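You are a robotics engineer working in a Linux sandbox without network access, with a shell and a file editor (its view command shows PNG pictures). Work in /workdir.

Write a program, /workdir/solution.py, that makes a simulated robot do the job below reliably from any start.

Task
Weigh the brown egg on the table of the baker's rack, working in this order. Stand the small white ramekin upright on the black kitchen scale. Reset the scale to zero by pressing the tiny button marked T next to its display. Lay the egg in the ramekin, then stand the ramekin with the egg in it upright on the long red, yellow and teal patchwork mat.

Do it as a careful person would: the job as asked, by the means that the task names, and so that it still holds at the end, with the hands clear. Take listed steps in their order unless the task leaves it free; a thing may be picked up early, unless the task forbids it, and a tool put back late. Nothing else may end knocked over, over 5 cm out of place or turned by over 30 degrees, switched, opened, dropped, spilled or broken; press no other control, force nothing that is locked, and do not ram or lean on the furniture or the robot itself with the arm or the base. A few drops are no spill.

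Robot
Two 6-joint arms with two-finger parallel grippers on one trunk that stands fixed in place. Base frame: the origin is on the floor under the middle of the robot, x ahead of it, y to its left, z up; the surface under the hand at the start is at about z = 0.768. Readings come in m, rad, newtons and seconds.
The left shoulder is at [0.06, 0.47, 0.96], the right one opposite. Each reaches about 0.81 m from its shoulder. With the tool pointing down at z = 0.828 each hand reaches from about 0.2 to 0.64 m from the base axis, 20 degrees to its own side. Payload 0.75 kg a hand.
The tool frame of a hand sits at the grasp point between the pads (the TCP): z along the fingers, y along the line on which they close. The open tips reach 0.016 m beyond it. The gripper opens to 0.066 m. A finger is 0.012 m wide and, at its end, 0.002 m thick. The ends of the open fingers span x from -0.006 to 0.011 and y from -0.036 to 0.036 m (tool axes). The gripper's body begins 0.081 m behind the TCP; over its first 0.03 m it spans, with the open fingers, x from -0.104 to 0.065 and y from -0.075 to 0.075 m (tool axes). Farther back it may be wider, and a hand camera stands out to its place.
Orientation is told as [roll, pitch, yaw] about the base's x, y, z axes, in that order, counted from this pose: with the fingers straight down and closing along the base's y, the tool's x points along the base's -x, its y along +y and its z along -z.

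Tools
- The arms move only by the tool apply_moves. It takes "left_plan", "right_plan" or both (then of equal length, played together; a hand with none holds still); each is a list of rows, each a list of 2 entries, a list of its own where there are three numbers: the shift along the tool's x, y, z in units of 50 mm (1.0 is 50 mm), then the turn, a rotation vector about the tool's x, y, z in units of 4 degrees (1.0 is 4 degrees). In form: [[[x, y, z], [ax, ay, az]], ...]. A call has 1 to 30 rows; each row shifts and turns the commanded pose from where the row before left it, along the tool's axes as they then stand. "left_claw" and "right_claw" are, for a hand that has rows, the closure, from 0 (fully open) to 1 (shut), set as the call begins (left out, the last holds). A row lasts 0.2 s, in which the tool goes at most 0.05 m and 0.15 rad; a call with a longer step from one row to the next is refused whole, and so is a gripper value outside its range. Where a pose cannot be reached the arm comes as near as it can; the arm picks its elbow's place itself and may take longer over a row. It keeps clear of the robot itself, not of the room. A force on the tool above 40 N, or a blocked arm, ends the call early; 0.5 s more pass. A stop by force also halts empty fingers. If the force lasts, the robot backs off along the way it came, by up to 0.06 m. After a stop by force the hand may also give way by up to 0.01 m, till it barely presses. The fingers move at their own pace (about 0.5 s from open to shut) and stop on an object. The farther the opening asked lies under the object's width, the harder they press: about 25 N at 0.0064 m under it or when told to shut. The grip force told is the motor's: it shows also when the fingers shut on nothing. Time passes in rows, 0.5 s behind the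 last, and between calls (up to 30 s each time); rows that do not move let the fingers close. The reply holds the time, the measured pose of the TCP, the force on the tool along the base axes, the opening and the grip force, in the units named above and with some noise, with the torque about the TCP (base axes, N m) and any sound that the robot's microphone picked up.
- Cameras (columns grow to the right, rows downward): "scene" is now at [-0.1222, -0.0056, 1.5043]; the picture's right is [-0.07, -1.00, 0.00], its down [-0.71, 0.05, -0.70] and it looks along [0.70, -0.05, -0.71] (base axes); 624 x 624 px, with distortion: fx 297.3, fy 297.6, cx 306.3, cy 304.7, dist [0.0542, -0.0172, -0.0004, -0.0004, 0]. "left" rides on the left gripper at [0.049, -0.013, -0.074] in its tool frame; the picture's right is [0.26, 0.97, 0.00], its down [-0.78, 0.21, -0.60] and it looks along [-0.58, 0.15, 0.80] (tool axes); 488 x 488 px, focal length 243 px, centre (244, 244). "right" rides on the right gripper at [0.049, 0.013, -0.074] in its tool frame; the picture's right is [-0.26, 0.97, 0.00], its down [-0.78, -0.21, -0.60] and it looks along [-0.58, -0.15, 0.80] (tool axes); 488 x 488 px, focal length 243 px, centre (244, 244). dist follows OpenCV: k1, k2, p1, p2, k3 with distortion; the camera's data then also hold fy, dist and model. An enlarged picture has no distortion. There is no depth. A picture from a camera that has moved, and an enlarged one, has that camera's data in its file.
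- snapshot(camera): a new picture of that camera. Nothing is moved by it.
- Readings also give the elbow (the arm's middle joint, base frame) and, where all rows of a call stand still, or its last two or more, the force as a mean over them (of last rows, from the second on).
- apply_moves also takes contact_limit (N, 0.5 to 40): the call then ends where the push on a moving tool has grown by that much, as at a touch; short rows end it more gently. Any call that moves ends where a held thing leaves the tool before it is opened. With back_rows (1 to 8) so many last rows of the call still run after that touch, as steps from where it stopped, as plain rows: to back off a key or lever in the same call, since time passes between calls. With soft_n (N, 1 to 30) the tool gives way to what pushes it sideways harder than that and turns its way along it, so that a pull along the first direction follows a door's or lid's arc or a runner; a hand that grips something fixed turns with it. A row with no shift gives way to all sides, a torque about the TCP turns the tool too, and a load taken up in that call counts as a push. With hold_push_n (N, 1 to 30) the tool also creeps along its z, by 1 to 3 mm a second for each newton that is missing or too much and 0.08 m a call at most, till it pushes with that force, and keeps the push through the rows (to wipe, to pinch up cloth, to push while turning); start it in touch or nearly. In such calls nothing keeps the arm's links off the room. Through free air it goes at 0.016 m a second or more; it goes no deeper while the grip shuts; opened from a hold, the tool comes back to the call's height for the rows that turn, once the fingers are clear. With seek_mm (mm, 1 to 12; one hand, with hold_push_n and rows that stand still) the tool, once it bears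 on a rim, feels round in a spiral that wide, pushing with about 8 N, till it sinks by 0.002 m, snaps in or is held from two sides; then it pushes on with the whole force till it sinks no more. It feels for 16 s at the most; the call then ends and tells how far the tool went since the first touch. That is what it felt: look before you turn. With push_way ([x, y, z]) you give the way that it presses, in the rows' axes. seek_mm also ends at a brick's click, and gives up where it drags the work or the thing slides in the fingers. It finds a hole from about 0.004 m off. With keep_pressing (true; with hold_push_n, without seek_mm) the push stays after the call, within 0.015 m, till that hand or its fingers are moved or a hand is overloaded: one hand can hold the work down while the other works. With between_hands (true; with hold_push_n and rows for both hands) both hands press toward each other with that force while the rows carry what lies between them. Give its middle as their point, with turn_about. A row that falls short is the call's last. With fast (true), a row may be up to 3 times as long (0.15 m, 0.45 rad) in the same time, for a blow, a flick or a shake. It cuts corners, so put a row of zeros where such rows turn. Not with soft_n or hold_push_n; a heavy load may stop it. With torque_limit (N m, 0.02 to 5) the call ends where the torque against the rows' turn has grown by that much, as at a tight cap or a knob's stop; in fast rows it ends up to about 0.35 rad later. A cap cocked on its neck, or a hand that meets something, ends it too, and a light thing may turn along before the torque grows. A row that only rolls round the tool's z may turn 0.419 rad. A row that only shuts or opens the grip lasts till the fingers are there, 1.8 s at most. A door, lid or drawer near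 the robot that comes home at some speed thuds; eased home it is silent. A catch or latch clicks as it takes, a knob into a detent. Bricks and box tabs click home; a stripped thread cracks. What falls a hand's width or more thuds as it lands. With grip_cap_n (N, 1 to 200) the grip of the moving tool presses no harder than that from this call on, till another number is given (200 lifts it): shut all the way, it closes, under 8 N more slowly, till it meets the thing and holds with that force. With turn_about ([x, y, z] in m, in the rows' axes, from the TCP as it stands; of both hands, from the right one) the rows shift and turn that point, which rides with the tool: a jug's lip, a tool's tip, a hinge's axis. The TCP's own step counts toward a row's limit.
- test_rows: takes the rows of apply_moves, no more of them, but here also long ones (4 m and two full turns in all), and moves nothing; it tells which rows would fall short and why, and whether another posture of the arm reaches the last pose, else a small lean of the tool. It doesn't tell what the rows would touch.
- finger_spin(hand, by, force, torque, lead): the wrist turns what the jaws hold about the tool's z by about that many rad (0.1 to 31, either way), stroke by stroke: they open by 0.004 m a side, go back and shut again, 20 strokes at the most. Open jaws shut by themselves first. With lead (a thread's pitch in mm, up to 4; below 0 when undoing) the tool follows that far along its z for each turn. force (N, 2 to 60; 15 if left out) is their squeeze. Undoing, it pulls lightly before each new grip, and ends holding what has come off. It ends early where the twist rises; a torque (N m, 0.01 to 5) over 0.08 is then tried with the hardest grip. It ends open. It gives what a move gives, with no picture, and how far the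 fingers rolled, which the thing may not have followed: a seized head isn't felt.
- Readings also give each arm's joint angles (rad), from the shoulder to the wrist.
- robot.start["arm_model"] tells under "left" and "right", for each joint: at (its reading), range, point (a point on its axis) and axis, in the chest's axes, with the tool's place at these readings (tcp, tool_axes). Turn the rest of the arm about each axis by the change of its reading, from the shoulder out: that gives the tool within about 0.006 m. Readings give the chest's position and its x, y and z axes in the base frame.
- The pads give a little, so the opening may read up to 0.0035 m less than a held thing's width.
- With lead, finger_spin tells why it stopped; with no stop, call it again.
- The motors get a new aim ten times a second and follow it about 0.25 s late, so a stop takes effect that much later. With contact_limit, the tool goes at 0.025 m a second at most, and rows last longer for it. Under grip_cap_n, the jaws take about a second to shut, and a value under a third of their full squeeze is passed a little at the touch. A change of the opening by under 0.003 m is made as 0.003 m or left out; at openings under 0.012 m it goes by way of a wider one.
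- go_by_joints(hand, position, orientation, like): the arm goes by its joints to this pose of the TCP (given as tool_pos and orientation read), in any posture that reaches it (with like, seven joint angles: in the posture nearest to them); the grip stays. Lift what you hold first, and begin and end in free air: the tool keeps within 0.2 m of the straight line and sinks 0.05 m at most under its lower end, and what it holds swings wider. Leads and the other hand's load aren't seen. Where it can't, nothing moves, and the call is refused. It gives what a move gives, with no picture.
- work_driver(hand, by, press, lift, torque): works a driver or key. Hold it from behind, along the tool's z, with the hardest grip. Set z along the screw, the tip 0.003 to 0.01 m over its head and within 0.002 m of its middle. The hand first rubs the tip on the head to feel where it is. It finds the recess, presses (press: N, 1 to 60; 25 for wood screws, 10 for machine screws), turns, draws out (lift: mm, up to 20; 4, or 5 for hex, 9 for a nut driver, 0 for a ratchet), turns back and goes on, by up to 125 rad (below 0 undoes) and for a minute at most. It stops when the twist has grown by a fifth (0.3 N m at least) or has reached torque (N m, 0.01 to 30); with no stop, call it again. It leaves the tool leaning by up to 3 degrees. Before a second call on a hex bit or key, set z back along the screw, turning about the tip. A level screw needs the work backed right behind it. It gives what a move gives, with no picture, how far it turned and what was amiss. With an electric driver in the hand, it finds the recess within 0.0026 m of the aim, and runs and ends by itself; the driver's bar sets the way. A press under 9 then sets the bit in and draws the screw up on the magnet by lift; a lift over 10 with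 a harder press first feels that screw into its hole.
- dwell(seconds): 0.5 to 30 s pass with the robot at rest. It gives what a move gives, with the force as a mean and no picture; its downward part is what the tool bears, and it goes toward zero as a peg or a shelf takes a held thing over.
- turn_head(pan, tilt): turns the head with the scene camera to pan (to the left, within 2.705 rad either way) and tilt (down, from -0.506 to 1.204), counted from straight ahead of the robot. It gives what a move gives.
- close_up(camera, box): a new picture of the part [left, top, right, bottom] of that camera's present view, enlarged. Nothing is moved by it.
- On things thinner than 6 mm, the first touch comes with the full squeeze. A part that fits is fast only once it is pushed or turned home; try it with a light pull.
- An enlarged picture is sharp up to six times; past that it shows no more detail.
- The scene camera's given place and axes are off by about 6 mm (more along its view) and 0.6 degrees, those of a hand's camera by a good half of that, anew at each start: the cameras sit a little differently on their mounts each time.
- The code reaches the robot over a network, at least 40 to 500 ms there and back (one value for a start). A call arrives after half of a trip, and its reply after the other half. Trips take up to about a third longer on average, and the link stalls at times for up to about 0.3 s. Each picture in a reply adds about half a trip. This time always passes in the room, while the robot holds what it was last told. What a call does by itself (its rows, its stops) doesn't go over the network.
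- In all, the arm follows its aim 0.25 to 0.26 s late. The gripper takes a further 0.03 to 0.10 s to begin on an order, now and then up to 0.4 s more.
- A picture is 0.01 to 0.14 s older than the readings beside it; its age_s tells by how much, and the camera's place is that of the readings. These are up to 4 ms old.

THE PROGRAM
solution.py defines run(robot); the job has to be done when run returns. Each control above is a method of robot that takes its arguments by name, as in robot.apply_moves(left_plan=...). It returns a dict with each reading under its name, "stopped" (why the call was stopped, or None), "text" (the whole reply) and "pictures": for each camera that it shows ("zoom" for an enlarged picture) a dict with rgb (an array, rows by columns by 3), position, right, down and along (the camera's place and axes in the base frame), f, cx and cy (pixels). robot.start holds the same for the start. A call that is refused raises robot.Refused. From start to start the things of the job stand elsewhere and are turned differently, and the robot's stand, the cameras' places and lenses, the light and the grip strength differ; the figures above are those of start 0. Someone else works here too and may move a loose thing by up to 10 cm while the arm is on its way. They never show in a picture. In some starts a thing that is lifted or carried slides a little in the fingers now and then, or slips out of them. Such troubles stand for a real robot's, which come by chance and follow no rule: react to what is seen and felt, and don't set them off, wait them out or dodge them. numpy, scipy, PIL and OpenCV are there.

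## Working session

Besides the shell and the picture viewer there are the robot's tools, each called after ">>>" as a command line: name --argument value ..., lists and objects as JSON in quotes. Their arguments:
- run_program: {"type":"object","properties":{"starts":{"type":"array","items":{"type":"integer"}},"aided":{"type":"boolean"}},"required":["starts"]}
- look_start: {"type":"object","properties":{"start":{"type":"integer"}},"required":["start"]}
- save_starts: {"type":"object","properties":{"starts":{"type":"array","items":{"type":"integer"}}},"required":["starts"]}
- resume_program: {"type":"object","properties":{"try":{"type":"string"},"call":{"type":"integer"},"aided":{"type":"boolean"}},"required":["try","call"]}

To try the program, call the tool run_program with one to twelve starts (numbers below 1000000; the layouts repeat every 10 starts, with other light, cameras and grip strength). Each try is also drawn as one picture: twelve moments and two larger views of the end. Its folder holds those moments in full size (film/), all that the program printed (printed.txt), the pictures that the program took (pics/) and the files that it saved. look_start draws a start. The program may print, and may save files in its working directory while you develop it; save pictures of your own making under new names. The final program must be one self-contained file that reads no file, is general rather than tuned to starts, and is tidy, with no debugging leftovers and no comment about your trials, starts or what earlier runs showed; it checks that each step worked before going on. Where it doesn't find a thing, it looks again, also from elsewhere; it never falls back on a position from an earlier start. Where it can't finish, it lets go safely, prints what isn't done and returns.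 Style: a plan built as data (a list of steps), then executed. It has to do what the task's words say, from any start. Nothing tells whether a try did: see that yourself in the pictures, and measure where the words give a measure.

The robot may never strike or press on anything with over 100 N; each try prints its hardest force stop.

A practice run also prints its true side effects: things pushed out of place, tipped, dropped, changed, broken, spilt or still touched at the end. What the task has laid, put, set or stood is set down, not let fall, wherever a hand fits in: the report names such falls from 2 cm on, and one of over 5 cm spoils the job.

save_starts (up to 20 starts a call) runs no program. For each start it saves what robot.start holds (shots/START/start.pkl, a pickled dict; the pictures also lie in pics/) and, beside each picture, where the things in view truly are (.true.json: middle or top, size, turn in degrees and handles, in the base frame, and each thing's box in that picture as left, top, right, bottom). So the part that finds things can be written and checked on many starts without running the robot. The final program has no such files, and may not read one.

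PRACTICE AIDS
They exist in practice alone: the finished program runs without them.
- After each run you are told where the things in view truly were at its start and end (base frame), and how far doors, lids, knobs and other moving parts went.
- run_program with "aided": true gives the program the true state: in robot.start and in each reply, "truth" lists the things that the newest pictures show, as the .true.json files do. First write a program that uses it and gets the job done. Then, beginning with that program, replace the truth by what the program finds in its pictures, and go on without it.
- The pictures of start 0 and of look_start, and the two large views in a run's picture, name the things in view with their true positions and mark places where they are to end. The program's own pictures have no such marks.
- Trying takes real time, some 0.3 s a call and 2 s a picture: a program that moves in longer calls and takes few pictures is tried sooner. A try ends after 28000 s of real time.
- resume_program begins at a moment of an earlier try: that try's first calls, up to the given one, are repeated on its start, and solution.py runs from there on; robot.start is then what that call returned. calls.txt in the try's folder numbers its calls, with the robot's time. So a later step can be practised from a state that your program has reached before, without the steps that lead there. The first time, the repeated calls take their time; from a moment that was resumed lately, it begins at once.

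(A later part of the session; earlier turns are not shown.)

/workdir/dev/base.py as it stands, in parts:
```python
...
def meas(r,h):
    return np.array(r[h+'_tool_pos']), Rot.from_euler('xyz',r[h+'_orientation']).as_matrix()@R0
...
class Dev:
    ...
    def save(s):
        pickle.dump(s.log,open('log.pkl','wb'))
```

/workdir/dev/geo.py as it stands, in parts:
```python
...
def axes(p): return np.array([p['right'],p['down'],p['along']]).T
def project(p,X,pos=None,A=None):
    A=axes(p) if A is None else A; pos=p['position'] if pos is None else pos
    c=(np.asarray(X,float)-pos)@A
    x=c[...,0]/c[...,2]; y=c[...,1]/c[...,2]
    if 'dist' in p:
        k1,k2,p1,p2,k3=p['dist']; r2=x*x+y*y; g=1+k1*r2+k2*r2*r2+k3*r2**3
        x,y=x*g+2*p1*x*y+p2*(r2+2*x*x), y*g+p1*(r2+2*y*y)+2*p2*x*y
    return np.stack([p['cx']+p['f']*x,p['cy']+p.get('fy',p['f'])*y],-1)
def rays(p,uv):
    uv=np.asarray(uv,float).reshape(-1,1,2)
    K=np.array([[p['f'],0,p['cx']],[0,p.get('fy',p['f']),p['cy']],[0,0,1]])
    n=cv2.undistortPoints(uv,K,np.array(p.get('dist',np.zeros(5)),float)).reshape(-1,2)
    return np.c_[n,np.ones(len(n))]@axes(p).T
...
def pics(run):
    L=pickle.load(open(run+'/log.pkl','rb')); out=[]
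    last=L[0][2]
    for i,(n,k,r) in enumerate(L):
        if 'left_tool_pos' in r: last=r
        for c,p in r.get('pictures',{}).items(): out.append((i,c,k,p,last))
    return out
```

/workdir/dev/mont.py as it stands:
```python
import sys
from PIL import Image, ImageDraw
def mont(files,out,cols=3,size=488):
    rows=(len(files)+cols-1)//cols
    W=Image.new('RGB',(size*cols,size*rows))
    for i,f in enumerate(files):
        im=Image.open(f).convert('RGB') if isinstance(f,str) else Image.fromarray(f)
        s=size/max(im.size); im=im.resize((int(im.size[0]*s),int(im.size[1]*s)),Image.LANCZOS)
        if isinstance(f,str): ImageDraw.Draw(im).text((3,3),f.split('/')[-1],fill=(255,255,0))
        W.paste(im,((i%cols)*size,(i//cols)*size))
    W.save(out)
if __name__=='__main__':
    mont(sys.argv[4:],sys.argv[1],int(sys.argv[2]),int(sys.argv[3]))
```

View /workdir/m0.png

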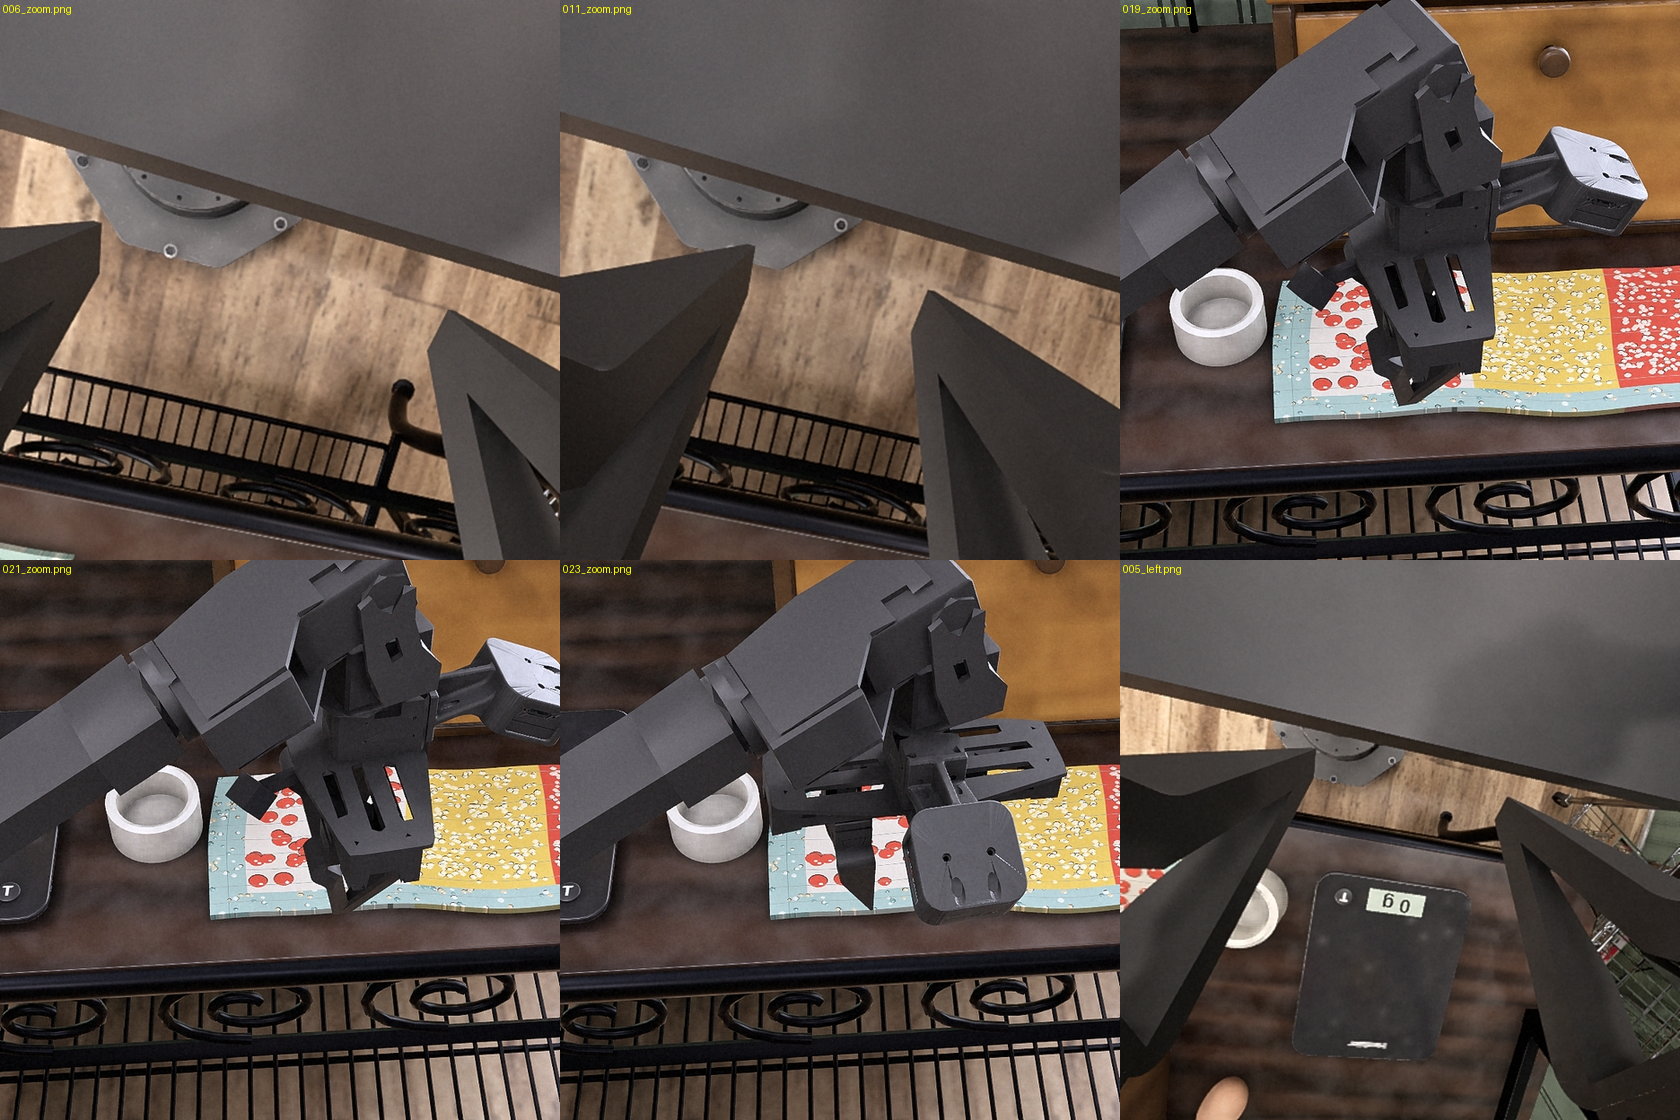

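```bash
cd /workdir; cat > dev/fing.py <<'E'
import sys; sys.path.insert(0,'dev')
from fit0 import *
np.set_printoptions(suppress=True,linewidth=200,precision=4)
def toolcam(p,l):
    t,R=meas(l,'left'); q=dict(p); q['position']=R.T@(p['position']-t)
    for k in('right','down','along'): q[k]=R.T@p[k]
    return q
D=[]
for s in (0,5,13,27):
    for i,c,k,p,l in pics(f'runs/004_start{s}'):
        if c=='zoom' and k['camera']=='left': D.append((s,toolcam(p,l),l['left_gripper_width']))
N=[toolcam(p,l) for s in (0,5,13,27) for i,c,k,p,l in pics(f'runs/004_start{s}') if c=='left']
pos0=np.mean([p['position'] for p in N],0); A0=np.mean([axes(p) for p in N],0); print(pos0,A0,np.std([p['position'] for p in N],0))
print([ (D[0][1]['rgb'].shape,D[0][1]['f'],D[0][1]['cx'],D[0][1]['cy'])])
def segs(g,w):
    out=[]
    for sg in(-1,1):
        P=lambda x,y,z:np.array([x,sg*(w/2+y),z])
        A=P(g[0],0,g[1]); B=P(g[2],g[8],g[3]); 
        out+=[(A,B),(B,B+0.02*np.array([g[4],sg*g[5],-1])),(A+0.02*np.array([g[6],sg*g[7],-1])+[0,sg*g[9],0],A+[0,sg*g[9],0])]
    return out
def camx(x): return pos0+x[:3],Rot.from_rotvec(x[3:]).as_matrix()@A0
if __name__=='__main__':
    p=D[0][1]; k=488/560
    for uv,y in(([[99,222],[99,274],[0,228],[45,375]],-0.033),([[448,310],[428,351],[560,370],[450,480]],0.033)):
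        d=rays(p,np.array(uv)*k); print(p['position']+d*((y-p['position'][1])/d[:,1])[:,None])
    from PIL import Image
    a=[cv2.resize(D[j][1]['rgb'][y:y+110,x:x+110],(440,440),interpolation=cv2.INTER_CUBIC) for j,x,y in((0,20,165),(0,340,245),(5,90,165),(5,280,225))]
    Image.fromarray((255*(np.hstack(a)/255)**0.6).astype(np.uint8)).save('m0.png')
E
python3 dev/fing.py
```

```text
[ 0.0482 -0.0128 -0.0748] [[ 0.2556 -0.7757 -0.5771]
 [ 0.9668  0.2051  0.1525]
 [ 0.     -0.5969  0.8023]] [0.0005 0.0012 0.0003]
[((488, 488, 3), 456.6, 251.5, 326.6)]
[[ 0.0112 -0.033   0.0063]
 [ 0.0011 -0.033   0.0079]
 [ 0.0235 -0.033  -0.0274]
 [-0.002  -0.033  -0.0171]]
[[ 0.005   0.033   0.0183]
 [-0.0051  0.033   0.018 ]
 [ 0.0178  0.033  -0.0192]
 [-0.0117  0.033  -0.0125]]
```

View /workdir/m0.png

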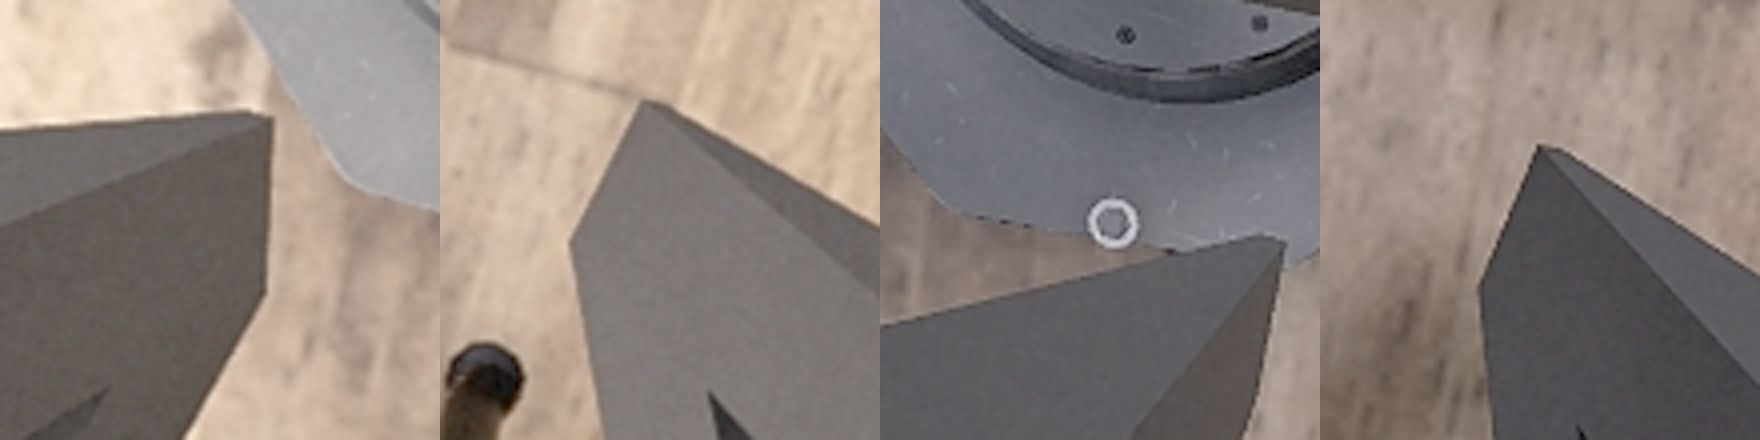

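```bash
cd /workdir; cat > t.py <<'E'
import sys; sys.path.insert(0,'dev')
from fing import *
from PIL import Image
D=[]
for s in (0,5,13,27):
    for i,c,k,p,l in pics(f'runs/004_start{s}'):
        if (c=='zoom' and k['camera']=='left') or (c=='left' and i>0 and l['left_gripper_width']>0.01): D.append((s,toolcam(p,l),l['left_gripper_width']))
S=[0,5,13,27]
g0=np.array([0.006,0.016,-0.005,0.016,-0.2,0,0.33,0.35,0,0.002])
def cx(p,x): return p['position']+x[:3],Rot.from_rotvec(x[3:]).as_matrix()@axes(p)
def pts(p,w,g,x,n=12):
    P=[];N=[];I=[]
    for j,(a,b) in enumerate(segs(g,w)):
        u=project(p,np.array([a,b]),*cx(p,x)); e=u[1]-u[0]; nn=np.array([e[1],-e[0]])/np.linalg.norm(e)*(1 if j<3 else -1)
        for t in np.linspace(0.12,0.88,n): P.append(u[0]+t*e); N.append(nn); I.append(j)
    return np.array(P),np.array(N),np.array(I)
def res(p,w,g,x,Q,I):
    U=np.array([project(p,np.array(s),*cx(p,x)) for s in segs(g,w)]); e=U[I,1]-U[I,0]; e/=np.linalg.norm(e,axis=1)[:,None]
    d=Q-U[I,0]; return d[:,0]*e[:,1]-d[:,1]*e[:,0]
v=np.r_[g0,np.zeros(24)]
for R in (12,8,5,3,2,2):
    obs=[]
    for s,p,w in D:
        x=v[10+6*S.index(s):][:6]; P,N,I=pts(p,w,v[:10],x)
        Y=cv2.GaussianBlur(p['rgb'].astype(np.float32).mean(2),(0,0),0.8)
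        Rr=R*p['f']/243; ss=np.arange(-Rr,Rr+.01,.25); Q=P[:,None]+N[:,None]*ss[None,:,None]
        val=map_coordinates(Y,[Q[...,1]-.5,Q[...,0]-.5],order=3,mode='nearest'); gg=val[:,4:]-val[:,:-4]; i=gg.argmax(1); ok=gg.max(1)>8
        obs.append((s,p,w,Q[np.arange(len(P)),i+2][ok],I[ok]))
    def f(v):
        r=[res(p,w,v[:10],v[10+6*S.index(s):][:6],Q,I) for s,p,w,Q,I in obs]
        return np.concatenate(r)
    pr=lambda v: np.r_[v[10:]/np.tile([.002]*3+[.0035]*3,4),(v[[1,3]].mean()-0.016)/0.0002]
    so=least_squares(lambda v:np.r_[f(v),pr(v)],v,loss='soft_l1',f_scale=0.5,x_scale='jac'); v=so.x
    print(R,np.median(abs(f(v))),len(f(v)))
print(v[:10]); print(v[10:].reshape(4,6)*[1000,1000,1000,57,57,57])
ims=[]
for s,p,w in D[:6]:
    im=p['rgb'].copy()
    for a in segs(v[:10],w): cv2.polylines(im,[(project(p,np.array(a),*cx(p,v[10:16]))*16-8).astype(np.int32)],False,(0,255,0),1,cv2.LINE_AA,4)
    ims.append(im)
from mont import mont; mont(ims,'m0.png',3,488)
E
python3 t.py
```

```text
[ 0.0482 -0.0128 -0.0748] [[ 0.2556 -0.7757 -0.5771]
 [ 0.9668  0.2051  0.1525]
 [ 0.     -0.5969  0.8023]] [0.0005 0.0012 0.0003]
[((488, 488, 3), 456.6, 251.5, 326.6)]
12 0.3089910068045745 1609
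8 0.26617708692989517 1585
5 0.2570753426146606 1575
3 0.24987903449162996 1549
2 0.2517825466114223 1531
2 0.24959465124031255 1532
[ 0.007   0.016  -0.0029  0.016  -0.3362  0.0872  0.2062  0.4293 -0.      0.0014]
[[ 0.0497  3.3184  1.0195  0.8571  0.0645  0.0759]
 [-5.6442 -2.7725  4.2471 -0.7266 -0.318  -0.5566]
 [ 1.4199  0.646  -2.3821  0.7655  0.0048  0.0912]
 [ 0.1183  0.9258  3.3929  0.3016  0.1045  0.034 ]]
```

View /workdir/m0.png

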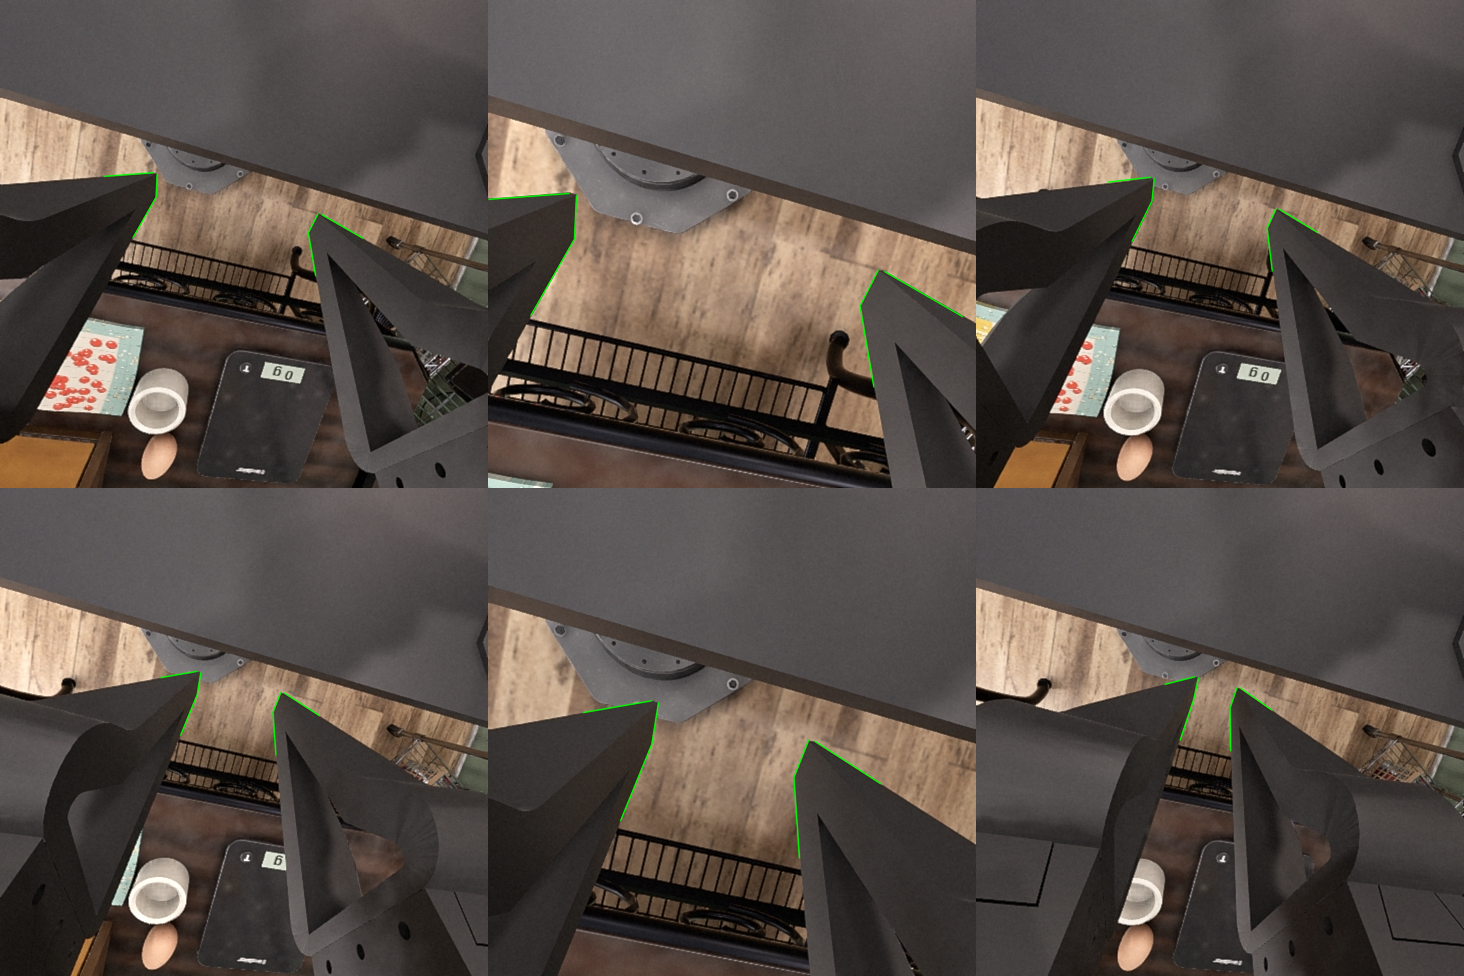

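>>> save_starts --starts '[20,21,22,23,24,25,26,27,28,29,30,31,32,33,34,35,36,37,38,39]'

```text
shots/20: start.pkl, pics/000_scene.true.json, pics/000_right.true.json, pics/000_left.true.json
shots/21: start.pkl, pics/000_scene.true.json, pics/000_right.true.json, pics/000_left.true.json
shots/22: start.pkl, pics/000_scene.true.json, pics/000_right.true.json, pics/000_left.true.json
shots/23: start.pkl, pics/000_scene.true.json, pics/000_right.true.json, pics/000_left.true.json
shots/24: start.pkl, pics/000_scene.true.json, pics/000_right.true.json, pics/000_left.true.json
shots/25: start.pkl, pics/000_scene.true.json, pics/000_right.true.json, pics/000_left.true.json
shots/26: start.pkl, pics/000_scene.true.json, pics/000_right.true.json, pics/000_left.true.json
shots/27: start.pkl, pics/000_scene.true.json, pics/000_right.true.json, pics/000_left.true.json
shots/28: start.pkl, pics/000_scene.true.json, pics/000_right.true.json, pics/000_left.true.json
shots/29: start.pkl, pics/000_scene.true.json, pics/000_right.true.json, pics/000_left.true.json
shots/30: start.pkl, pics/000_scene.true.json, pics/000_right.true.json, pics/000_left.true.json
shots/31: start.pkl, pics/000_scene.true.json, pics/000_right.true.json, pics/000_left.true.json
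shots/32: start.pkl, pics/000_scene.true.json, pics/000_right.true.json, pics/000_left.true.json
shots/33: start.pkl, pics/000_scene.true.json, pics/000_right.true.json, pics/000_left.true.json
shots/34: start.pkl, pics/000_scene.true.json, pics/000_right.true.json, pics/000_left.true.json
shots/35: start.pkl, pics/000_scene.true.json, pics/000_right.true.json, pics/000_left.true.json
shots/36: start.pkl, pics/000_scene.true.json, pics/000_right.true.json, pics/000_left.true.json
shots/37: start.pkl, pics/000_scene.true.json, pics/000_right.true.json, pics/000_left.true.json
shots/38: start.pkl, pics/000_scene.true.json, pics/000_right.true.json, pics/000_left.true.json
shots/39: start.pkl, pics/000_scene.true.json, pics/000_right.true.json, pics/000_left.true.json
```

```bash
cd /workdir; cat > t.py <<'E'
import sys; sys.path.insert(0,'dev')
from geo import *
np.set_printoptions(suppress=True,linewidth=200,precision=2)
out={}
for s in range(40):
    st=pickle.load(open(f'shots/{s}/start.pkl','rb')); p=st['pictures']['scene']
    T={t['name']:t for t in json.load(open(f'shots/{s}/pics/000_scene.true.json'))['things']}
    im=p['rgb'].astype(float)
    def col(X,off,top=None):
        u=(project(p,X)+off).astype(int); c=im[u[:,1],u[:,0]]
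        if top: c=c[np.argsort(-c.sum(1))[:max(1,int(len(c)*top))]]
        c=np.median(c,0); return [c.mean(),np.log((c[0]+4)/(c[1]+4)),np.log((c[2]+4)/(c[1]+4))]
    if 'box' not in T.get('hen egg',{}): continue
    b=T['hen egg']['box']; off=np.array([b[0]+b[2],b[1]+b[3]])/2-project(p,T['hen egg']['centre'])
    g=lambda c,a,b:np.array([[c[0]+x,c[1]+y,c[2]] for x in np.linspace(-a,a,7) for y in np.linspace(-b,b,7)])
    sc=np.array(T['kitchen scale']['centre']); r=np.array(T['ramekin']['centre']); m=np.array(T['quilted table mat']['centre'])
    for n,v in dict(egg=col(g(T['hen egg']['centre'],.012,.012),off),rim=col(g(r+[0,0,.018],.03,.03),off,0.3),side=col(g(r+[-.036,0,0],0,.015),off),
        disp=col(g(sc+[-.087,0,.009],.008,.025),off,0.4),scale=col(g(sc+[-.02,0,.009],.03,.05),off),table=col(g(sc+[-.03,.16,-.009],.03,.03),off),
        teal=col(g(m+[0,-.195,0],.04,.02),off),red=col(g(m+[0,-.09,0],.03,.03),off),yellow=col(g(m+[0,.03,0],.03,.03),off),door=col(g(m+[.12,-.12,.06],0,.03),off)).items(): out.setdefault(n,[]).append(v)
for n,v in out.items(): print(n,len(v),np.percentile(v,[3,50,97],axis=0).T.tolist().__repr__()[:0],*np.percentile(v,[3,50,97],axis=0).T)
v=np.array(out['egg'])-np.array(out['rim']); print('egg-rim',*np.percentile(v,[3,50,97],axis=0).T)
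v=np.array(out['disp'])-np.array(out['rim']); print('disp-rim',*np.percentile(v,[3,50,97],axis=0).T)
from mont import mont
mont([f'shots/{s}/pics/000_left.png' for s in range(20,40)],'m0.png',5,300)
E
python3 t.py
```

```text
egg 40  [149.21 187.67 224.27] [0.12 0.2  0.24] [-0.22 -0.17 -0.1 ]
rim 40  [181.74 232.25 254.91] [-0.01  0.02  0.05] [-0.07 -0.03  0.01]
side 40  [138.89 173.83 221.82] [0.01 0.04 0.09] [-0.11 -0.06 -0.  ]
disp 40  [165.6  208.17 248.99] [-0.07 -0.04 -0.01] [-0.09 -0.05  0.  ]
scale 40  [32.79 46.5  62.33] [0.   0.04 0.1 ] [-0.05  0.01  0.09]
table 40  [39.4  55.67 69.11] [0.15 0.2  0.26] [-0.17 -0.12 -0.05]
teal 40  [158.64 208.   251.2 ] [-0.15 -0.11 -0.03] [-0.08 -0.02  0.03]
red 40  [114.24 152.   189.76] [0.4  0.56 0.63] [-0.2  -0.14 -0.08]
yellow 40  [140.98 180.83 219.21] [0.04 0.13 0.17] [-0.54 -0.46 -0.38]
door 40  [ 80.37 106.83 138.42] [0.33 0.37 0.42] [-0.7  -0.61 -0.55]
egg-rim [-61.49 -40.42 -20.83] [0.12 0.18 0.2 ] [-0.17 -0.14 -0.11]
disp-rim [-38.77 -21.17   0.16] [-0.08 -0.06 -0.03] [-0.05 -0.02 -0.01]
```

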